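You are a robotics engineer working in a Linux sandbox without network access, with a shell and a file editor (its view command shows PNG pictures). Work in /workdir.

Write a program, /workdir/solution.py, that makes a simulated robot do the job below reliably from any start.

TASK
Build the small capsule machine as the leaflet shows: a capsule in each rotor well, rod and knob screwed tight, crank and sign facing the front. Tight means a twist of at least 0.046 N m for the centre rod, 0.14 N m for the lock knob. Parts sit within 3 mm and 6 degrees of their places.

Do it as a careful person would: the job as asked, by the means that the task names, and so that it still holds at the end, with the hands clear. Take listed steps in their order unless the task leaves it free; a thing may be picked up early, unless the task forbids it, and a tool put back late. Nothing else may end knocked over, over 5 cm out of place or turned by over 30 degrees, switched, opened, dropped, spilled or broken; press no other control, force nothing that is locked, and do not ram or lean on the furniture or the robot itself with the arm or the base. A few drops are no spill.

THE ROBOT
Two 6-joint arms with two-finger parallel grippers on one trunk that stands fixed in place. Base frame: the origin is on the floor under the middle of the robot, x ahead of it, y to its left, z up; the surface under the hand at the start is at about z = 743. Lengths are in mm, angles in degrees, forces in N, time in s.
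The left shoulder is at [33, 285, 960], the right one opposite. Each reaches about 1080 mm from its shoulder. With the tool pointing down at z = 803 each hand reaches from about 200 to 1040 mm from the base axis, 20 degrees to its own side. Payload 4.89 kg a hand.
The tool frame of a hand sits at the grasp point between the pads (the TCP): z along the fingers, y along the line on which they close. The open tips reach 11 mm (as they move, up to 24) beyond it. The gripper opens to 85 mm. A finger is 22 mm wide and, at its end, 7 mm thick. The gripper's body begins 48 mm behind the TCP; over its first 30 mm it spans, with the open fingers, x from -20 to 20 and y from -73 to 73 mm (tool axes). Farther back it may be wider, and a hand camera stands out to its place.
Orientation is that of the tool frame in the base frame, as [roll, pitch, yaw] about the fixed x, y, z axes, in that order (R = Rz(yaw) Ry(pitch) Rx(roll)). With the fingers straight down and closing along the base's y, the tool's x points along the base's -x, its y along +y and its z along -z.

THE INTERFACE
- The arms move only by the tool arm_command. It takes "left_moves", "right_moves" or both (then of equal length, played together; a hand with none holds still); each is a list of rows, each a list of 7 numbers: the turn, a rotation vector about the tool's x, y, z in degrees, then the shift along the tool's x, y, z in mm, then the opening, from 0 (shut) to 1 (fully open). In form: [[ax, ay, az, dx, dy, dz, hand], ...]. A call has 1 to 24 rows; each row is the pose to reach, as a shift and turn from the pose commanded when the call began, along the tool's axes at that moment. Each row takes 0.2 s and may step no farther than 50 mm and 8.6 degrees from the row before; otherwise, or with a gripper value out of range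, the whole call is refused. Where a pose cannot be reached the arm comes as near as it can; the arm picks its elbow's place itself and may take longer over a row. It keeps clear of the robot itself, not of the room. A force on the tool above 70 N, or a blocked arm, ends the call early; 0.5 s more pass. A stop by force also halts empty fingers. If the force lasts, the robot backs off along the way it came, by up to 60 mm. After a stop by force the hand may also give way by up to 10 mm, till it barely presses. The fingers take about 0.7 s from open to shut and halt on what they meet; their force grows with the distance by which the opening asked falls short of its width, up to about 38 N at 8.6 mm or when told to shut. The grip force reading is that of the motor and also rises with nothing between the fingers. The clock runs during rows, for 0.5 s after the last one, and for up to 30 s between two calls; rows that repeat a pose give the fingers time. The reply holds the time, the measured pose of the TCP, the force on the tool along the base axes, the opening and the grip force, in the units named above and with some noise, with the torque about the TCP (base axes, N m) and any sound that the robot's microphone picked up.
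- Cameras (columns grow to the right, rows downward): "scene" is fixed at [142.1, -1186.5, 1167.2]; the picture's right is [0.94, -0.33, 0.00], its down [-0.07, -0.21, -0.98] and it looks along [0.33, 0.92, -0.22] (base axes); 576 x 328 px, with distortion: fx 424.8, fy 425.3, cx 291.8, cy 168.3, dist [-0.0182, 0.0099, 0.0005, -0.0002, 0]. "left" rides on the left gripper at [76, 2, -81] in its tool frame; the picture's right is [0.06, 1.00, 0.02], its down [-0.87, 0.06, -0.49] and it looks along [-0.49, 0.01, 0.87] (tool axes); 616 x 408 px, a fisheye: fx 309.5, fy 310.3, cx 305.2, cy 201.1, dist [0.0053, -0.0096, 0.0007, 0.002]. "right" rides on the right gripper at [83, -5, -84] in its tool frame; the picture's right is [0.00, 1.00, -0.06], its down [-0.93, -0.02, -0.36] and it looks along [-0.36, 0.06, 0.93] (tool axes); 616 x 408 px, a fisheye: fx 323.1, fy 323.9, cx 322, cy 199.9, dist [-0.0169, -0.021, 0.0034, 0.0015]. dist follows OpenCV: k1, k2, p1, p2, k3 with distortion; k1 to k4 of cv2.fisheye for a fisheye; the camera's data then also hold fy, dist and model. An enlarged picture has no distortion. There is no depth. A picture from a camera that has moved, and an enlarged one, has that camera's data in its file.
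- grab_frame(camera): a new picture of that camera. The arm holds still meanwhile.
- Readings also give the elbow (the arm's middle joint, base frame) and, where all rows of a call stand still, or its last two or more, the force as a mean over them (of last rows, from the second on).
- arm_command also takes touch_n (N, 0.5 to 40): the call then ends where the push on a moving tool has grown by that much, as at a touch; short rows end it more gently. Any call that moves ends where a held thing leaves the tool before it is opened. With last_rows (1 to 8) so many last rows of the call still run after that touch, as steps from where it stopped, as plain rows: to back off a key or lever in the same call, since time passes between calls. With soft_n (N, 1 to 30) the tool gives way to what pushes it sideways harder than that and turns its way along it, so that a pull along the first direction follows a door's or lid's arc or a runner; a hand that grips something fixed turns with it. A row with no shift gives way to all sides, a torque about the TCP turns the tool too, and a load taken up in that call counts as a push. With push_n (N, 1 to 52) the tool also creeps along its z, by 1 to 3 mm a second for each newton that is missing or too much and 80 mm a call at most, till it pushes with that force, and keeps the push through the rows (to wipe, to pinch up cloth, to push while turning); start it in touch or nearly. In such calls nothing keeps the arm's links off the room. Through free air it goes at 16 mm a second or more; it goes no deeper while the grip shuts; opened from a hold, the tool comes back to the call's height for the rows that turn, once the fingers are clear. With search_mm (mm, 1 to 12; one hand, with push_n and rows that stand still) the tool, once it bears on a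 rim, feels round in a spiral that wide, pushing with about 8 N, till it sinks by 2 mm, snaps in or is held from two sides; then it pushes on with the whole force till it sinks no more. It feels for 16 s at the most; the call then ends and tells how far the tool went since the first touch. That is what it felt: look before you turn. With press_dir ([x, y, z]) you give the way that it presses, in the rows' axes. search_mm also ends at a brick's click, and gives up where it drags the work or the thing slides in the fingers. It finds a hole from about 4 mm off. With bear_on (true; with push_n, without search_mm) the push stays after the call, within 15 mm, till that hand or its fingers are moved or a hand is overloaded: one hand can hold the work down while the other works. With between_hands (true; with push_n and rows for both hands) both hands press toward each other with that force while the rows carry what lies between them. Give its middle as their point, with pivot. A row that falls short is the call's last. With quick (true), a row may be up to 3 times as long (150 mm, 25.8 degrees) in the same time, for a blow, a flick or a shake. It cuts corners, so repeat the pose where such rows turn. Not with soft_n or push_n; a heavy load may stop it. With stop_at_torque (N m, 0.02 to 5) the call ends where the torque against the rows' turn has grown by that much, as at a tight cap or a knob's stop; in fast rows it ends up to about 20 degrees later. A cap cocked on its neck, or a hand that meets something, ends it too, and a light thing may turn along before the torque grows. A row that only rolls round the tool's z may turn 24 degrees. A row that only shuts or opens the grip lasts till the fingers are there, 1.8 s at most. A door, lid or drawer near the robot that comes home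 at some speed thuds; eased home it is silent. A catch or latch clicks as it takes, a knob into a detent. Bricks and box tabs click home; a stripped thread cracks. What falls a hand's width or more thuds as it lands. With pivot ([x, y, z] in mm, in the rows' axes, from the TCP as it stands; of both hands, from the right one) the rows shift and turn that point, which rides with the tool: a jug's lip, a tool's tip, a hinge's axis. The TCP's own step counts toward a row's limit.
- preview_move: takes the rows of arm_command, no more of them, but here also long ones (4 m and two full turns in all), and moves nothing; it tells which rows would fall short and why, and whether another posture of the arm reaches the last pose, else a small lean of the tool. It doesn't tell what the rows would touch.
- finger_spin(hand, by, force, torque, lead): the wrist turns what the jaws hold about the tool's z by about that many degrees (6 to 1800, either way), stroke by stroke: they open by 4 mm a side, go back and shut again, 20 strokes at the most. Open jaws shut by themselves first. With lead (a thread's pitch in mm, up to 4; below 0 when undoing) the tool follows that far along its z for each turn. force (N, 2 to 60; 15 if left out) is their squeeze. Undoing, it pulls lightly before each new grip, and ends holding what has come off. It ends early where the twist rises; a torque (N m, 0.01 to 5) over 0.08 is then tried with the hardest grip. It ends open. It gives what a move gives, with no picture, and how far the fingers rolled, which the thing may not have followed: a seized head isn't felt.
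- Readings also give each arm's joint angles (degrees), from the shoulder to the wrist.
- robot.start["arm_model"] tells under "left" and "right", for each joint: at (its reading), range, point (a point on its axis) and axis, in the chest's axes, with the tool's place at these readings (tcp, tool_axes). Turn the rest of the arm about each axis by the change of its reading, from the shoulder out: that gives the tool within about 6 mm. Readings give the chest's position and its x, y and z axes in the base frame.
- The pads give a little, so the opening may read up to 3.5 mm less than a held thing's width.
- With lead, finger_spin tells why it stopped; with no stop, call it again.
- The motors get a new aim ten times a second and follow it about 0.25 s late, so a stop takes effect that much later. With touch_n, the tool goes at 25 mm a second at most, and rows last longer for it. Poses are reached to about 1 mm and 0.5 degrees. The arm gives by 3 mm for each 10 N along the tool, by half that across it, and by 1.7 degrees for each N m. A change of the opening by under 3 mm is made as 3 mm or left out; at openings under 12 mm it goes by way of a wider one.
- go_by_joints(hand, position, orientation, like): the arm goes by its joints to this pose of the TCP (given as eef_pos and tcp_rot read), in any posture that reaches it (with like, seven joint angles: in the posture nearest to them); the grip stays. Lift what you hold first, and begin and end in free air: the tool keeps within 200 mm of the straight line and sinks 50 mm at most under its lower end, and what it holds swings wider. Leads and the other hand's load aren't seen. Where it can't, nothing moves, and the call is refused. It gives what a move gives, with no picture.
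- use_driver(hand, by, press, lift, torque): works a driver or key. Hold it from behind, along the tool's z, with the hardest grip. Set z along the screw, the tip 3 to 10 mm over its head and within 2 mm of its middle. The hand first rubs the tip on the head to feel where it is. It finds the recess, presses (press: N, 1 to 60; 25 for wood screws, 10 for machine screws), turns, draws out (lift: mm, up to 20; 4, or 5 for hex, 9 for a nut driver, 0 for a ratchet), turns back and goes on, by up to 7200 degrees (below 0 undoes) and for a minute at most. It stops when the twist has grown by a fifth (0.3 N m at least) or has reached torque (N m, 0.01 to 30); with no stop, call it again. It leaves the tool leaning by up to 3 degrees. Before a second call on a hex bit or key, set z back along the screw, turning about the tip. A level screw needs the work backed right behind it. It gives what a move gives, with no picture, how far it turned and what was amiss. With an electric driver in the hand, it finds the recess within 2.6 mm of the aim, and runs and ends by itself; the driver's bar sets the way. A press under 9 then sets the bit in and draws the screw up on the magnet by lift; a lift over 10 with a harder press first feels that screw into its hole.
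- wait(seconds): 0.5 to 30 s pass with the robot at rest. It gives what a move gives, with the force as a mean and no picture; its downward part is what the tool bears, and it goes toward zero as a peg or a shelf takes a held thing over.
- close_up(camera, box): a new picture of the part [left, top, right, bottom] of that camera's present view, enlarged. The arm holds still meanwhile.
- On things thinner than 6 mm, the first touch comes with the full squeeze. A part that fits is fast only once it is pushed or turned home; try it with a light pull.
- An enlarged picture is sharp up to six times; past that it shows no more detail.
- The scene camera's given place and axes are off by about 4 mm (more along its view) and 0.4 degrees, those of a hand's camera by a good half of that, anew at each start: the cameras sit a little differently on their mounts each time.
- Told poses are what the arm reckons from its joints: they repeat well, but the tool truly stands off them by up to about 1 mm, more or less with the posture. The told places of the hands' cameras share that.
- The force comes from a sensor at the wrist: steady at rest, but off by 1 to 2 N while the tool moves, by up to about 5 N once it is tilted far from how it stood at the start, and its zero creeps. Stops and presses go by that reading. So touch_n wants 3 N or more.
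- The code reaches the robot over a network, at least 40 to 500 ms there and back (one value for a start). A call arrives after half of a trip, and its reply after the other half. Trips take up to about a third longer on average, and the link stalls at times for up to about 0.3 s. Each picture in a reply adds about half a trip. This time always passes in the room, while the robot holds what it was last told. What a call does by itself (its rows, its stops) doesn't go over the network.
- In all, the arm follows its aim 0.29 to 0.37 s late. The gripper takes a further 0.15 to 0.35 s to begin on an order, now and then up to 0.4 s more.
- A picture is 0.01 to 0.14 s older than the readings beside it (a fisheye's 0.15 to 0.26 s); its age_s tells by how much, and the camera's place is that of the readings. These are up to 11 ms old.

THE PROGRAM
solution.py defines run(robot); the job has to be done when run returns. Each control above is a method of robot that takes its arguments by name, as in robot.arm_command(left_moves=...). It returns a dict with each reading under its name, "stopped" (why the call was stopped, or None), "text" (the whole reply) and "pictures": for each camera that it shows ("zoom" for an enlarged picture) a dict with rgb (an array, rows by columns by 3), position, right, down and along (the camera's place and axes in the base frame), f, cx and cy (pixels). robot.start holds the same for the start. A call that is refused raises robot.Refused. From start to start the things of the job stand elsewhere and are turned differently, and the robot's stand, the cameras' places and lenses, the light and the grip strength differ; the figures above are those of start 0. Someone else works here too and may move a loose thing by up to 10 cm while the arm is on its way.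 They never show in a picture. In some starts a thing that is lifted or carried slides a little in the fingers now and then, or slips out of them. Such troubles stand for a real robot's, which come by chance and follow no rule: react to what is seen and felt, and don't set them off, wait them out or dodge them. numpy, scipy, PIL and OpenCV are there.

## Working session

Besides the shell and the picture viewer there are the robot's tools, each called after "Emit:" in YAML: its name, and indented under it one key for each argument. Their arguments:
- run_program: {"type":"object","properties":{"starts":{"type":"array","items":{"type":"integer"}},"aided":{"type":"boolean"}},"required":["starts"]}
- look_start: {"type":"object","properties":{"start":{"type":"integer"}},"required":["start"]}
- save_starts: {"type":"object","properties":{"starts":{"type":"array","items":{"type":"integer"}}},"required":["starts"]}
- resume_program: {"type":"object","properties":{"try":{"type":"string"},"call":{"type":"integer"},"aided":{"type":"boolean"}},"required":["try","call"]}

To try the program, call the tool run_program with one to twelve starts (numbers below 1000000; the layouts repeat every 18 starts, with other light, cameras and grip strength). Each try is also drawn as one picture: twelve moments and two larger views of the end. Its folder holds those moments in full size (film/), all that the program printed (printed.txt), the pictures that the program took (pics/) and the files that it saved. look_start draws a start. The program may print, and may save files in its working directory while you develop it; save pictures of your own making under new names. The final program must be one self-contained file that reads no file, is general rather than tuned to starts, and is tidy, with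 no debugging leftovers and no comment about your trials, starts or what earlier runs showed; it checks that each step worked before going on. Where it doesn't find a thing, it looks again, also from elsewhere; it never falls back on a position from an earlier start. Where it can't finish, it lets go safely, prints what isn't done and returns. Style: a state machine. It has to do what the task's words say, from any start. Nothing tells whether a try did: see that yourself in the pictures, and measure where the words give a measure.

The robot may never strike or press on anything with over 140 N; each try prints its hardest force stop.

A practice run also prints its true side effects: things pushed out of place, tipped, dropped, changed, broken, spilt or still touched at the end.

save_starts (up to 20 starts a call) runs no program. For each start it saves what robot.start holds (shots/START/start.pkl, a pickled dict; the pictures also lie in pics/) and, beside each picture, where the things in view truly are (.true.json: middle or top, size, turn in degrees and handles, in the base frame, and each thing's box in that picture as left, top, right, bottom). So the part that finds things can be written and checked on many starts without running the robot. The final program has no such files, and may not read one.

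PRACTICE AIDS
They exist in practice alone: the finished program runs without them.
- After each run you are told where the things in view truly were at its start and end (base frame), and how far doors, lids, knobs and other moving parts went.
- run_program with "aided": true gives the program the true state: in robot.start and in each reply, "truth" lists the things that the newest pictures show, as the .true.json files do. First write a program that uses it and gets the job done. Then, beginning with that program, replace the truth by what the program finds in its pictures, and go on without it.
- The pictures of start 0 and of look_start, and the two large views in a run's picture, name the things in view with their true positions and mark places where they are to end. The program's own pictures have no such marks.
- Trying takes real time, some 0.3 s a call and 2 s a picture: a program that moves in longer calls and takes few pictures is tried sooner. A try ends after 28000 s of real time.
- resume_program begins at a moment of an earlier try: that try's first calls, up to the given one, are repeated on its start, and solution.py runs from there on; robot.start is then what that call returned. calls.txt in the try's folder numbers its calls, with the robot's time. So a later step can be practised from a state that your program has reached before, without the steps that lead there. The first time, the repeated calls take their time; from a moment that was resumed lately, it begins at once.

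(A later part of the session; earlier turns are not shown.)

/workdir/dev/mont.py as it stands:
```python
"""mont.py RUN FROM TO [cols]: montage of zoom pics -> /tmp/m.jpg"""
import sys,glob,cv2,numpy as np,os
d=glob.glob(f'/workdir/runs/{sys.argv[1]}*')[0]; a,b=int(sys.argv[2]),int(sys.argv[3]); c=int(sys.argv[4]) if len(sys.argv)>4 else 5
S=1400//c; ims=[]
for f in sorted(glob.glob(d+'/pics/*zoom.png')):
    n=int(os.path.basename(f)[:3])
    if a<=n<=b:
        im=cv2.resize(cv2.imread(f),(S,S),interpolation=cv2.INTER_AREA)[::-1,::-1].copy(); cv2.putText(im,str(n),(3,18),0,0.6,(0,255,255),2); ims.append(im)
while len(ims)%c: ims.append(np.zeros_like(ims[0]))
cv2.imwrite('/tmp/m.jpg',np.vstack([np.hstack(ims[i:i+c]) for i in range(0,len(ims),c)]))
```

Emit:
run_program:
  starts: [172,173,174,175,176,177]

```text
start 172: the program ran to its end; ended at 1255 s after 382 calls; force stops 0; side effects: none; picture: runs/050_start172/film.png
truly, at the start (base frame, mm): machine housing middle [775.0, 54.0, 803.0], turned 98.0 degrees; prize scoop middle [629.0, 158.0, 760.0], turned 86.0 degrees; coin plate middle [503.0, -106.0, 758.0], turned 81.0 degrees; capsule rotor middle [770.0, -336.0, 763.0], turned -108.0 degrees; mini capsule middle [865.0, 452.0, 762.0], turned -53.0 degrees; mini capsule middle [770.0, 350.0, 770.0], turned 63.0 degrees; mini capsule middle [785.0, 317.0, 770.0], turned -62.0 degrees; mini capsule middle [800.0, 284.0, 770.0], turned -91.0 degrees; rotor guard middle [677.0, 416.0, 759.0], turned -6.0 degrees; capsule hopper middle [561.0, -6.0, 789.0], turned 1.0 degrees; hopper cover middle [645.0, 294.0, 760.0], turned -169.0 degrees; header sign middle [652.0, -241.0, 777.0], turned 67.0 degrees; centre rod middle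 [815.0, 251.0, 798.0], turned 53.0 degrees; lock knob middle [760.0, 482.0, 759.0], turned -115.0 degrees; slotted holder middle [668.0, -204.0, 757.0], turned -113.0 degrees; capsule holder middle [782.0, 322.0, 757.0], turned -65.0 degrees
truly, at the end (base frame, mm): machine housing middle [757.0, 21.0, 803.0], turned 37.0 degrees; prize scoop middle [780.0, -8.0, 765.0], turned -143.0 degrees; coin plate middle [795.0, -29.0, 808.0], turned 37.0 degrees; capsule rotor middle [755.0, 24.0, 844.0], turned -53.0 degrees; mini capsule middle [733.0, 6.0, 843.0], turned -41.0 degrees; mini capsule middle [773.0, 0.0, 843.0], turned 47.0 degrees; mini capsule middle [780.0, 41.0, 843.0], turned -50.0 degrees; mini capsule middle [738.0, 47.0, 843.0], turned -82.0 degrees; rotor guard middle [755.0, 24.0, 868.0], turned -37.0 degrees; capsule hopper middle [755.0, 24.0, 870.0], turned 37.0 degrees; hopper cover middle [755.0, 24.0, 915.0], turned 37.0 degrees; header sign middle [732.0, 56.0, 938.0], turned 36.0 degrees; centre rod middle [755.0, 24.0, 892.0], turned -81.0 degrees; lock knob middle [755.0, 24.0, 936.0], turned 29.0 degrees
The machine is built.

start 173: the program ran to its end; ended at 1018 s after 347 calls; force stops 0; side effects: none; picture: runs/050_start173/film.png
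truly, at the start (base frame, mm): machine housing middle [820.0, -207.0, 800.0], turned -6.0 degrees; prize scoop middle [640.0, -181.0, 758.0], turned 143.0 degrees; coin plate middle [486.0, -181.0, 756.0], turned 104.0 degrees; capsule rotor middle [590.0, 101.0, 761.0], turned -93.0 degrees; mini capsule middle [759.0, 278.0, 760.0], turned -3.0 degrees; mini capsule middle [728.0, 30.0, 768.0], turned -85.0 degrees; mini capsule middle [722.0, -5.0, 768.0], turned 153.0 degrees; mini capsule middle [717.0, -40.0, 768.0], turned 92.0 degrees; rotor guard middle [484.0, -64.0, 756.0], turned -162.0 degrees; capsule hopper middle [678.0, -333.0, 787.0], turned 43.0 degrees; hopper cover middle [726.0, -549.0, 757.0], turned 132.0 degrees; header sign middle [498.0, -419.0, 774.0], turned 83.0 degrees; centre rod middle [712.0, -75.0, 795.0], turned -64.0 degrees; lock knob middle [627.0, 263.0, 757.0], turned -125.0 degrees; slotted holder middle [503.0, -380.0, 755.0], turned -97.0 degrees; capsule holder middle [723.0, 1.0, 755.0], turned -99.0 degrees
truly, at the end (base frame, mm): machine housing middle [600.0, -39.0, 800.0], turned -8.0 degrees; prize scoop middle [595.0, -75.0, 763.0], turned 172.0 degrees; coin plate middle [592.0, -100.0, 805.0], turned -8.0 degrees; capsule rotor middle [600.0, -36.0, 841.0], turned -98.0 degrees; mini capsule middle [596.0, -65.0, 840.0], turned -73.0 degrees; mini capsule middle [571.0, -32.0, 840.0], turned -53.0 degrees; mini capsule middle [629.0, -40.0, 840.0], turned 136.0 degrees; rotor guard middle [600.0, -36.0, 864.0], turned -164.0 degrees; capsule hopper middle [600.0, -36.0, 867.0], turned 82.0 degrees; hopper cover middle [600.0, -36.0, 911.0], turned -8.0 degrees; header sign middle [606.0, 3.0, 934.0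], turned -8.0 degrees; lock knob middle [600.0, -35.0, 931.0], turned 22.0 degrees; slotted holder middle [503.0, -380.0, 755.0], turned -97.0 degrees
The machine is built.

start 174: the program ran to its end; ended at 1181 s after 380 calls; force stops 0; side effects: none; picture: runs/050_start174/film.png
truly, at the start (base frame, mm): machine housing middle [577.0, 23.0, 791.0], turned -93.0 degrees; prize scoop middle [446.0, -13.0, 747.0], turned 106.0 degrees; coin plate middle [511.0, -458.0, 745.0], turned 41.0 degrees; capsule rotor middle [380.0, 149.0, 750.0], turned -14.0 degrees; mini capsule middle [477.0, 266.0, 749.0], turned 112.0 degrees; mini capsule middle [550.0, 262.0, 758.0], turned -159.0 degrees; mini capsule middle [542.0, 226.0, 758.0], turned 175.0 degrees; mini capsule middle [534.0, 189.0, 758.0], turned -65.0 degrees; rotor guard middle [414.0, 344.0, 746.0], turned -129.0 degrees; capsule hopper middle [609.0, -139.0, 777.0], turned -148.0 degrees; hopper cover middle [809.0, -288.0, 747.0], turned 84.0 degrees; header sign middle [507.0, -259.0, 764.0], turned 131.0 degrees; centre rod middle [526.0, 153.0, 786.0], turned 69.0 degrees; lock knob middle [362.0, 382.0, 746.0], turned 147.0 degrees; leaflet middle [726.0, 401.0, 875.0], turned -68.0 degrees; capsule holder middle [543.0, 231.0, 744.0], turned -103.0 degrees
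truly, at the end (base frame, mm): machine housing middle [574.0, 27.0, 791.0], turned -100.0 degrees; prize scoop middle [537.0, 33.0, 752.0], turned 80.0 degrees; coin plate middle [511.0, 37.0, 796.0], turned -100.0 degrees; capsule rotor middle [578.0, 26.0, 834.0], turned -9.0 degrees; mini capsule middle [584.0, 55.0, 833.0], turned 39.0 degrees; mini capsule middle [549.0, 30.0, 833.0], turned 160.0 degrees; mini capsule middle [609.0, 20.0, 833.0], turned 144.0 degrees; mini capsule middle [574.0, -4.0, 833.0], turned -100.0 degrees; rotor guard middle [578.0, 26.0, 859.0], turned -163.0 degrees; capsule hopper middle [578.0, 26.0, 861.0], turned -99.0 degrees; hopper cover middle [578.0, 26.0, 908.0], turned -99.0 degrees; header sign middle [619.0, 19.0, 931.0], turned -99.0 degrees; lock knob middle [578.0, 26.0, 929.0], turned -112.0 degrees; slotted holder middle [480.0, -228.0, 744.0], turned -49.0 degrees; capsule holder middle [545.0, 232.0, 744.0], turned -103.0 degrees; leaflet middle [726.0, 401.0, 875.0], turned -68.0 degrees
APPROACH: the hopper is not where it was
APPROACH: the left hand did not arrive: out of reach
The machine is built.

start 175: the program ran to its end; ended at 1129 s after 348 calls; force stops 0; side effects: none; picture: runs/050_start175/film.png
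truly, at the start (base frame, mm): machine housing middle [653.0, 92.0, 793.0], turned 35.0 degrees; prize scoop middle [414.0, 412.0, 751.0], turned -136.0 degrees; coin plate middle [506.0, 10.0, 748.0], turned 174.0 degrees; capsule rotor middle [492.0, 279.0, 753.0], turned -112.0 degrees; mini capsule middle [641.0, 430.0, 760.0], turned -7.0 degrees; mini capsule middle [635.0, 394.0, 760.0], turned -142.0 degrees; mini capsule middle [628.0, 358.0, 760.0], turned 69.0 degrees; mini capsule middle [622.0, 322.0, 760.0], turned -151.0 degrees; rotor guard middle [436.0, 110.0, 749.0], turned -28.0 degrees; capsule hopper middle [643.0, -97.0, 780.0], turned 49.0 degrees; hopper cover middle [624.0, -278.0, 750.0], turned 111.0 degrees; header sign middle [441.0, -281.0, 767.0], turned 96.0 degrees; centre rod middle [616.0, 286.0, 788.0], turned 0.0 degrees; lock knob middle [512.0, 396.0, 749.0], turned -95.0 degrees; capsule holder middle [630.0, 364.0, 747.0], turned -100.0 degrees; slotted holder middle [436.0, -241.0, 747.0], turned -84.0 degrees
truly, at the end (base frame, mm): machine housing middle [639.0, 121.0, 793.0], turned 64.0 degrees; prize scoop middle [671.0, 105.0, 755.0], turned -116.0 degrees; coin plate middle [695.0, 94.0, 798.0], turned 64.0 degrees; capsule rotor middle [635.0, 123.0, 835.0], turned -117.0 degrees; mini capsule middle [609.0, 137.0, 834.0], turned -42.0 degrees; mini capsule middle [662.0, 110.0, 834.0], turned 167.0 degrees; mini capsule middle [648.0, 150.0, 834.0], turned 70.0 degrees; mini capsule middle [623.0, 96.0, 834.0], turned -100.0 degrees; rotor guard middle [636.0, 123.0, 859.0], turned -14.0 degrees; capsule hopper middle [635.0, 123.0, 861.0], turned 64.0 degrees; hopper cover middle [635.0, 123.0, 907.0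], turned 64.0 degrees; header sign middle [599.0, 141.0, 930.0], turned 64.0 degrees; centre rod middle [635.0, 123.0, 883.0], turned 76.0 degrees; lock knob middle [635.0, 123.0, 927.0], turned 132.0 degrees; slotted holder middle [436.0, -241.0, 747.0], turned -84.0 degrees; capsule holder middle [630.0, 364.0, 747.0], turned -100.0 degrees
The machine is built.

start 176: the program ran to its end; ended at 1337 s after 428 calls; force stops 0; side effects: none; picture: runs/050_start176/film.png
truly, at the start (base frame, mm): machine housing middle [746.0, 124.0, 789.0], turned -156.0 degrees; prize scoop middle [783.0, -283.0, 745.0], turned -125.0 degrees; coin plate middle [568.0, -79.0, 742.0], turned 80.0 degrees; capsule rotor middle [605.0, 93.0, 748.0], turned -89.0 degrees; mini capsule middle [625.0, 351.0, 755.0], turned 61.0 degrees; mini capsule middle [632.0, 314.0, 755.0], turned -71.0 degrees; mini capsule middle [638.0, 277.0, 755.0], turned -125.0 degrees; mini capsule middle [645.0, 239.0, 755.0], turned 120.0 degrees; rotor guard middle [489.0, 385.0, 743.0], turned 160.0 degrees; capsule hopper middle [545.0, -286.0, 775.0], turned -77.0 degrees; hopper cover middle [927.0, -261.0, 744.0], turned -43.0 degrees; header sign middle [652.0, -302.0, 762.0], turned 98.0 degrees; centre rod middle [651.0, 202.0, 783.0], turned 70.0 degrees; lock knob middle [499.0, 287.0, 743.0], turned -56.0 degrees; slotted holder middle [646.0, -261.0, 741.0], turned -82.0 degrees; capsule holder middle [637.0, 282.0, 741.0], turned -80.0 degrees
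truly, at the end (base frame, mm): machine housing middle [761.0, -39.0, 789.0], turned -8.0 degrees; prize scoop middle [756.0, -77.0, 750.0], turned -8.0 degrees; coin plate middle [752.0, -104.0, 794.0], turned -8.0 degrees; capsule rotor middle [762.0, -36.0, 832.0], turned -98.0 degrees; mini capsule middle [766.0, -6.0, 831.0], turned -9.0 degrees; mini capsule middle [793.0, -41.0, 831.0], turned -75.0 degrees; mini capsule middle [758.0, -66.0, 831.0], turned -142.0 degrees; mini capsule middle [732.0, -32.0, 831.0], turned 110.0 degrees; rotor guard middle [762.0, -36.0, 857.0], turned 121.0 degrees; capsule hopper middle [762.0, -35.0, 860.0], turned -98.0 degrees; hopper cover middle [762.0, -35.0, 907.0], turned -8.0 degrees; header sign middle [767.0, 5.0, 931.0], turned -8.0 degrees; centre rod middle [761.0, -35.0, 882.0], turned -57.0 degrees; lock knob middle [761.0, -35.0, 928.0], turned 89.0 degrees; capsule holder middle [637.0, 282.0, 741.0], turned -80.0 degrees; slotted holder middle [647.0, -261.0, 741.0], turned -83.0 degrees
GRIP: the housing slipped out of the fingers
CARRY: the rotor slipped out of the fingers
GRIP: the fingers missed the guard
The machine is built.

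start 177: the program ran to its end; ended at 1254 s after 403 calls; force stops 0; side effects: none; picture: runs/050_start177/film.png
truly, at the start (base frame, mm): machine housing middle [595.0, -28.0, 797.0], turned -145.0 degrees; prize scoop middle [836.0, -92.0, 755.0], turned -154.0 degrees; coin plate middle [651.0, -203.0, 752.0], turned -88.0 degrees; capsule rotor middle [517.0, 151.0, 757.0], turned -109.0 degrees; mini capsule middle [772.0, 266.0, 764.0], turned 63.0 degrees; mini capsule middle [759.0, 232.0, 764.0], turned -81.0 degrees; mini capsule middle [747.0, 198.0, 764.0], turned -81.0 degrees; mini capsule middle [735.0, 165.0, 764.0], turned 99.0 degrees; rotor guard middle [570.0, 313.0, 753.0], turned 56.0 degrees; capsule hopper middle [799.0, -274.0, 783.0], turned 175.0 degrees; hopper cover middle [776.0, -485.0, 754.0], turned -55.0 degrees; header sign middle [559.0, -383.0, 771.0], turned 60.0 degrees; centre rod middle [722.0, 131.0, 792.0], turned -130.0 degrees; lock knob middle [489.0, 229.0, 753.0], turned -55.0 degrees; slotted holder middle [579.0, -349.0, 751.0], turned -120.0 degrees; capsule holder middle [749.0, 204.0, 751.0], turned -110.0 degrees
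truly, at the end (base frame, mm): machine housing middle [566.0, -39.0, 797.0], turned -118.0 degrees; prize scoop middle [534.0, -22.0, 759.0], turned 62.0 degrees; coin plate middle [511.0, -10.0, 802.0], turned -118.0 degrees; capsule rotor middle [569.0, -40.0, 838.0], turned -118.0 degrees; mini capsule middle [544.0, -26.0, 837.0], turned 29.0 degrees; mini capsule middle [596.0, -53.0, 837.0], turned -115.0 degrees; mini capsule middle [556.0, -66.0, 837.0], turned -173.0 degrees; mini capsule middle [584.0, -14.0, 837.0], turned 114.0 degrees; rotor guard middle [569.0, -40.0, 861.0], turned -33.0 degrees; capsule hopper middle [569.0, -40.0, 864.0], turned -118.0 degrees; hopper cover middle [569.0, -40.0, 909.0], turned -118.0 degrees; header sign middle [604.0, -58.0, 931.0], turned -118.0 degrees; centre rod middle [569.0, -40.0, 885.0], turned 51.0 degrees; lock knob middle [569.0, -40.0, 929.0], turned -82.0 degrees; slotted holder middle [579.0, -349.0, 751.0], turned -120.0 degrees
CARRY: the guard slipped out of the fingers
The machine is built.
```

```bash
cd /workdir && python3 dev/mont.py 050_start173 284 312 6; python3 - <<'EOF'
import re
L=[l.split() for l in open('/workdir/runs/050_start174/calls.txt') if l[0].isdigit()]
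print([(b[0],round(float(b[1])-float(a[1])),b[3]) for a,b in zip(L,L[1:]) if float(b[1])-float(a[1])>12], [l[0] for l in L if l[3]=='grab_frame'])
EOF
```

```text
[('19', 17, 'arm_command'), ('37', 36, 'arm_command'), ('116', 72, 'finger_spin'), ('117', 70, 'finger_spin'), ('244', 24, 'arm_command'), ('311', 61, 'finger_spin'), ('312', 69, 'finger_spin'), ('313', 27, 'finger_spin'), ('355', 17, 'arm_command')] ['1', '2', '4', '6', '8', '10', '12', '14', '16', '18', '229', '231', '233', '235', '237', '239', '241', '243', '340', '342', '344', '346', '348', '350', '352', '354']
```

View /tmp/m.jpg

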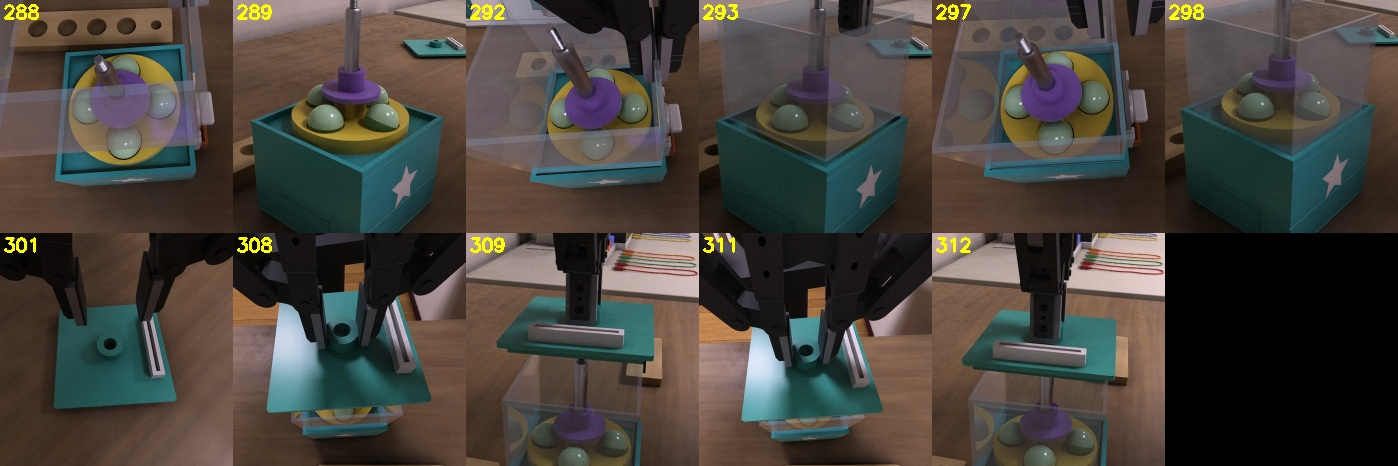

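Emit:
run_program:
  starts: [178,179,180,181,182,183]

```text
start 178: the program ran to its end; ended at 1174 s after 351 calls; force stops 0; side effects: none; picture: runs/051_start178/film.png
truly, at the start (base frame, mm): machine housing middle [437.0, -161.0, 800.0], turned -148.0 degrees; prize scoop middle [605.0, -139.0, 757.0], turned -43.0 degrees; coin plate middle [425.0, -286.0, 755.0], turned -14.0 degrees; capsule rotor middle [461.0, 56.0, 760.0], turned -149.0 degrees; mini capsule middle [633.0, 174.0, 767.0], turned 155.0 degrees; mini capsule middle [635.0, 137.0, 767.0], turned -135.0 degrees; mini capsule middle [637.0, 101.0, 767.0], turned -3.0 degrees; mini capsule middle [639.0, 65.0, 767.0], turned -19.0 degrees; rotor guard middle [397.0, 232.0, 756.0], turned 13.0 degrees; capsule hopper middle [595.0, -321.0, 786.0], turned 29.0 degrees; hopper cover middle [635.0, -557.0, 756.0], turned 68.0 degrees; header sign middle [385.0, -451.0, 774.0], turned 62.0 degrees; centre rod middle [641.0, 29.0, 794.0], turned 59.0 degrees; lock knob middle [504.0, 187.0, 756.0], turned -117.0 degrees; capsule holder middle [637.0, 107.0, 754.0], turned -87.0 degrees; slotted holder middle [403.0, -416.0, 754.0], turned -118.0 degrees
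truly, at the end (base frame, mm): machine housing middle [436.0, -163.0, 800.0], turned -150.0 degrees; prize scoop middle [418.0, -131.0, 762.0], turned -151.0 degrees; coin plate middle [405.0, -109.0, 805.0], turned -150.0 degrees; capsule rotor middle [437.0, -167.0, 841.0], turned -150.0 degrees; mini capsule middle [452.0, -193.0, 840.0], turned 127.0 degrees; mini capsule middle [422.0, -142.0, 840.0], turned -167.0 degrees; mini capsule middle [463.0, -152.0, 840.0], turned -27.0 degrees; mini capsule middle [411.0, -182.0, 840.0], turned -41.0 degrees; rotor guard middle [437.0, -166.0, 865.0], turned -24.0 degrees; capsule hopper middle [437.0, -167.0, 867.0], turned 29.0 degrees; hopper cover middle [437.0, -167.0, 912.0], turned -151.0 degrees; header sign middle [457.0, -202.0, 935.0], turned -151.0 degrees; centre rod middle [437.0, -166.0, 889.0], turned 43.0 degrees; lock knob middle [437.0, -166.0, 933.0], turned 126.0 degrees; slotted holder middle [404.0, -416.0, 754.0], turned -118.0 degrees
APPROACH: the guard is not where it was
The machine is built.

start 179: the program ran to its end; ended at 1025 s after 356 calls; force stops 0; side effects: none; picture: runs/051_start179/film.png
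truly, at the start (base frame, mm): machine housing middle [715.0, 100.0, 802.0], turned 159.0 degrees; prize scoop middle [547.0, -1.0, 760.0], turned -140.0 degrees; coin plate middle [507.0, -137.0, 758.0], turned -70.0 degrees; capsule rotor middle [935.0, -196.0, 763.0], turned -68.0 degrees; mini capsule middle [632.0, 396.0, 770.0], turned -115.0 degrees; mini capsule middle [643.0, 363.0, 770.0], turned 92.0 degrees; mini capsule middle [655.0, 329.0, 770.0], turned 164.0 degrees; mini capsule middle [666.0, 295.0, 770.0], turned -154.0 degrees; rotor guard middle [512.0, 362.0, 758.0], turned -170.0 degrees; capsule hopper middle [747.0, -58.0, 789.0], turned -173.0 degrees; hopper cover middle [464.0, 232.0, 759.0], turned -172.0 degrees; header sign middle [567.0, -298.0, 776.0], turned 86.0 degrees; centre rod middle [677.0, 262.0, 797.0], turned 55.0 degrees; lock knob middle [462.0, 328.0, 759.0], turned -29.0 degrees; leaflet middle [837.0, 472.0, 880.0], turned -94.0 degrees; capsule holder middle [653.0, 334.0, 757.0], turned -71.0 degrees
truly, at the end (base frame, mm): machine housing middle [662.0, 97.0, 802.0], turned -140.0 degrees; prize scoop middle [638.0, 124.0, 765.0], turned -140.0 degrees; coin plate middle [622.0, 144.0, 807.0], turned -140.0 degrees; capsule rotor middle [664.0, 94.0, 842.0], turned -50.0 degrees; mini capsule middle [685.0, 113.0, 842.0], turned -108.0 degrees; mini capsule middle [682.0, 71.0, 842.0], turned 75.0 degrees; mini capsule middle [645.0, 116.0, 842.0], turned 147.0 degrees; mini capsule middle [642.0, 75.0, 842.0], turned -143.0 degrees; rotor guard middle [664.0, 94.0, 866.0], turned 162.0 degrees; capsule hopper middle [664.0, 94.0, 868.0], turned -140.0 degrees; hopper cover middle [665.0, 94.0, 912.0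], turned -140.0 degrees; header sign middle [690.0, 64.0, 935.0], turned -140.0 degrees; centre rod middle [664.0, 94.0, 890.0], turned 148.0 degrees; lock knob middle [664.0, 94.0, 933.0], turned -102.0 degrees; slotted holder middle [570.0, -259.0, 757.0], turned -93.0 degrees; capsule holder middle [655.0, 333.0, 757.0], turned -71.0 degrees
APPROACH: the rotor is not where it was
The machine is built.

start 180: the program ran to its end; ended at 1284 s after 401 calls; force stops 0; side effects: none; picture: runs/051_start180/film.png
truly, at the start (base frame, mm): machine housing middle [626.0, -64.0, 796.0], turned -172.0 degrees; prize scoop middle [486.0, 14.0, 754.0], turned -174.0 degrees; coin plate middle [577.0, -167.0, 752.0], turned -23.0 degrees; capsule rotor middle [488.0, 135.0, 757.0], turned 47.0 degrees; mini capsule middle [701.0, 225.0, 764.0], turned -170.0 degrees; mini capsule middle [701.0, 190.0, 764.0], turned 7.0 degrees; mini capsule middle [700.0, 155.0, 764.0], turned 157.0 degrees; mini capsule middle [700.0, 119.0, 764.0], turned -67.0 degrees; rotor guard middle [490.0, 325.0, 753.0], turned 116.0 degrees; capsule hopper middle [740.0, -195.0, 783.0], turned -71.0 degrees; hopper cover middle [633.0, -345.0, 754.0], turned 165.0 degrees; header sign middle [431.0, -257.0, 770.0], turned 61.0 degrees; centre rod middle [700.0, 84.0, 791.0], turned -56.0 degrees; lock knob middle [515.0, 243.0, 753.0], turned 104.0 degrees; capsule holder middle [701.0, 160.0, 751.0], turned -91.0 degrees; slotted holder middle [450.0, -223.0, 751.0], turned -119.0 degrees
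truly, at the end (base frame, mm): machine housing middle [626.0, -61.0, 796.0], turned -174.0 degrees; prize scoop middle [622.0, -26.0, 759.0], turned -174.0 degrees; coin plate middle [620.0, -1.0, 801.0], turned -174.0 degrees; capsule rotor middle [626.0, -65.0, 836.0], turned 6.0 degrees; mini capsule middle [629.0, -95.0, 835.0], turned 164.0 degrees; mini capsule middle [623.0, -36.0, 835.0], turned 5.0 degrees; mini capsule middle [654.0, -63.0, 835.0], turned -167.0 degrees; mini capsule middle [597.0, -69.0, 835.0], turned -83.0 degrees; rotor guard middle [626.0, -65.0, 859.0], turned 83.0 degrees; capsule hopper middle [626.0, -65.0, 861.0], turned -85.0 degrees; hopper cover middle [626.0, -65.0, 905.0], turned -174.0 degrees; header sign middle [630.0, -104.0, 927.0], turned -175.0 degrees; centre rod middle [626.0, -65.0, 882.0], turned -57.0 degrees; lock knob middle [626.0, -65.0, 925.0], turned 7.0 degrees; slotted holder middle [450.0, -223.0, 751.0], turned -119.0 degrees
The machine is built.

start 181: the program ran to its end; ended at 1083 s after 356 calls; force stops 0; side effects: none; picture: runs/051_start181/film.png
truly, at the start (base frame, mm): machine housing middle [560.0, 70.0, 795.0], turned 131.0 degrees; prize scoop middle [467.0, -95.0, 751.0], turned -166.0 degrees; coin plate middle [764.0, -237.0, 748.0], turned 141.0 degrees; capsule rotor middle [415.0, 230.0, 754.0], turned -99.0 degrees; mini capsule middle [647.0, 405.0, 753.0], turned 62.0 degrees; mini capsule middle [578.0, 321.0, 761.0], turned 93.0 degrees; mini capsule middle [579.0, 284.0, 761.0], turned -137.0 degrees; mini capsule middle [579.0, 246.0, 761.0], turned 174.0 degrees; rotor guard middle [706.0, 184.0, 749.0], turned 43.0 degrees; capsule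 hopper middle [781.0, 3.0, 781.0], turned -176.0 degrees; hopper cover middle [837.0, -128.0, 750.0], turned 105.0 degrees; header sign middle [597.0, -250.0, 768.0], turned 101.0 degrees; centre rod middle [580.0, 209.0, 789.0], turned 73.0 degrees; lock knob middle [507.0, 458.0, 750.0], turned -77.0 degrees; leaflet middle [840.0, 416.0, 880.0], turned -71.0 degrees; slotted holder middle [589.0, -209.0, 747.0], turned -79.0 degrees
truly, at the end (base frame, mm): machine housing middle [578.0, 38.0, 795.0], turned 130.0 degrees; prize scoop middle [606.0, 63.0, 756.0], turned 130.0 degrees; coin plate middle [627.0, 80.0, 800.0], turned 130.0 degrees; capsule rotor middle [575.0, 36.0, 838.0], turned -140.0 degrees; mini capsule middle [556.0, 59.0, 837.0], turned 13.0 degrees; mini capsule middle [598.0, 56.0, 837.0], turned 59.0 degrees; mini capsule middle [552.0, 16.0, 837.0], turned -159.0 degrees; mini capsule middle [595.0, 13.0, 837.0], turned 136.0 degrees; rotor guard middle [575.0, 35.0, 862.0], turned 32.0 degrees; capsule hopper middle [575.0, 36.0, 865.0], turned -139.0 degrees; hopper cover middle [575.0, 35.0, 911.0], turned 131.0 degrees; header sign middle [544.0, 8.0, 935.0], turned 131.0 degrees; centre rod middle [575.0, 36.0, 887.0], turned 38.0 degrees; lock knob middle [575.0, 36.0, 932.0], turned -3.0 degrees; capsule holder middle [578.0, 289.0, 747.0], turned -89.0 degrees; slotted holder middle [589.0, -209.0, 747.0], turned -80.0 degrees
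APPROACH: the knob is not where it was
The machine is built.

start 182: the program ran to its end; ended at 1221 s after 360 calls; force stops 0; side effects: none; picture: runs/051_start182/film.png
truly, at the start (base frame, mm): machine housing middle [699.0, -69.0, 786.0], turned 119.0 degrees; prize scoop middle [529.0, 369.0, 744.0], turned -126.0 degrees; coin plate middle [530.0, -18.0, 741.0], turned 39.0 degrees; capsule rotor middle [543.0, 107.0, 747.0], turned -34.0 degrees; mini capsule middle [748.0, 295.0, 746.0], turned -61.0 degrees; mini capsule middle [829.0, 196.0, 754.0], turned -64.0 degrees; mini capsule middle [814.0, 163.0, 754.0], turned 123.0 degrees; mini capsule middle [800.0, 130.0, 754.0], turned 75.0 degrees; rotor guard middle [439.0, -125.0, 742.0], turned 125.0 degrees; capsule hopper middle [636.0, -218.0, 773.0], turned 147.0 degrees; hopper cover middle [488.0, -438.0, 743.0], turned 29.0 degrees; header sign middle [401.0, -297.0, 760.0], turned 82.0 degrees; centre rod middle [786.0, 97.0, 781.0], turned -158.0 degrees; lock knob middle [652.0, 343.0, 743.0], turned 131.0 degrees; slotted holder middle [406.0, -258.0, 740.0], turned -98.0 degrees
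truly, at the end (base frame, mm): machine housing middle [682.0, -42.0, 786.0], turned 180.0 degrees; prize scoop middle [682.0, -6.0, 749.0], turned 180.0 degrees; coin plate middle [682.0, 20.0, 791.0], turned 180.0 degrees; capsule rotor middle [682.0, -46.0, 827.0], turned -90.0 degrees; mini capsule middle [682.0, -17.0, 826.0], turned -130.0 degrees; mini capsule middle [652.0, -45.0, 826.0], turned -92.0 degrees; mini capsule middle [711.0, -46.0, 826.0], turned 107.0 degrees; mini capsule middle [681.0, -75.0, 826.0], turned 2.0 degrees; rotor guard middle [682.0, -45.0, 851.0], turned 123.0 degrees; capsule hopper middle [682.0, -46.0, 853.0], turned 180.0 degrees; hopper cover middle [681.0, -46.0, 898.0], turned 180.0 degrees; header sign middle [681.0, -85.0, 921.0], turned 180.0 degrees; lock knob middle [682.0, -46.0, 918.0], turned 173.0 degrees; slotted holder middle [407.0, -258.0, 740.0], turned -98.0 degrees
APPROACH: the knob is not where it was
The machine is built.

start 183: the program ran to its end; ended at 1004 s after 331 calls; force stops 0; side effects: none; picture: runs/051_start183/film.png
truly, at the start (base frame, mm): machine housing middle [606.0, -125.0, 788.0], turned 120.0 degrees; prize scoop middle [352.0, -79.0, 745.0], turned 119.0 degrees; coin plate middle [438.0, -235.0, 742.0], turned 151.0 degrees; capsule rotor middle [434.0, 59.0, 748.0], turned -96.0 degrees; mini capsule middle [616.0, 172.0, 755.0], turned 130.0 degrees; mini capsule middle [607.0, 137.0, 755.0], turned 78.0 degrees; mini capsule middle [597.0, 102.0, 755.0], turned 100.0 degrees; mini capsule middle [587.0, 67.0, 755.0], turned -22.0 degrees; rotor guard middle [480.0, -71.0, 743.0], turned -171.0 degrees; capsule hopper middle [585.0,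 -308.0, 774.0], turned -140.0 degrees; hopper cover middle [511.0, -488.0, 744.0], turned -36.0 degrees; header sign middle [337.0, -526.0, 761.0], turned 75.0 degrees; centre rod middle [578.0, 31.0, 782.0], turned 104.0 degrees; lock knob middle [508.0, 234.0, 743.0], turned -74.0 degrees; capsule holder middle [598.0, 108.0, 741.0], turned -105.0 degrees; leaflet middle [810.0, 172.0, 871.0], turned -91.0 degrees
truly, at the end (base frame, mm): machine housing middle [596.0, -102.0, 788.0], turned 55.0 degrees; prize scoop middle [627.0, -123.0, 750.0], turned -125.0 degrees; coin plate middle [648.0, -139.0, 793.0], turned 55.0 degrees; capsule rotor middle [593.0, -101.0, 830.0], turned -125.0 degrees; mini capsule middle [568.0, -83.0, 829.0], turned 85.0 degrees; mini capsule middle [617.0, -118.0, 829.0], turned 69.0 degrees; mini capsule middle [610.0, -76.0, 829.0], turned 113.0 degrees; mini capsule middle [576.0, -125.0, 829.0], turned -7.0 degrees; rotor guard middle [593.0, -101.0, 854.0], turned -174.0 degrees; capsule hopper middle [593.0, -100.0, 856.0], turned -125.0 degrees; hopper cover middle [593.0, -100.0, 902.0], turned 55.0 degrees; header sign middle [560.0, -77.0, 925.0], turned 55.0 degrees; centre rod middle [593.0, -100.0, 878.0], turned -10.0 degrees; lock knob middle [593.0, -100.0, 922.0], turned -33.0 degrees; slotted holder middle [348.0, -487.0, 741.0], turned -105.0 degrees; capsule holder middle [598.0, 108.0, 741.0], turned -106.0 degrees
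The machine is built.
```

```bash
cd /workdir && cmp solution.py /tmp/final_v3.py && echo same && python3 -m py_compile solution.py && wc solution.py && sed -n 1,40p solution.py
```

```text
same
  2454  14633 123514 solution.py
"""Builds the capsule machine: plate, scoop, rotor, rod, four capsules, guard, hopper, cover, knob and sign.

The hand cameras survey the table, and shape models of the parts are laid on the pictures. For each part one hand
takes it and fits it by sight and touch while the other watches from the side; then the part is checked on its seat.
Job is the state machine that runs these steps, and looks again where one of them did not work.
"""
import collections
import contextlib
import copy
import enum
import functools
import itertools
from dataclasses import dataclass, replace

import cv2
import numpy as np
from scipy.spatial import KDTree
from scipy.spatial.transform import Rotation

HANDS = ("left", "right")
X, Y, Z = np.eye(3)


# ---------------------------------------------------------------- poses (4 x 4, mm, degrees)

def pose(position=(0, 0, 0), axes=None):
    result = np.eye(4)
    result[:3, 3] = position
    if axes is not None:
        result[:3, :3] = axes
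    return result


def shift(x=0.0, y=0.0, z=0.0):
    return pose((x, y, z))


def turn(axis, angle):
    return pose(axes=cv2.Rodrigues(np.radians(angle) * np.asarray(axis, float))[0])
```

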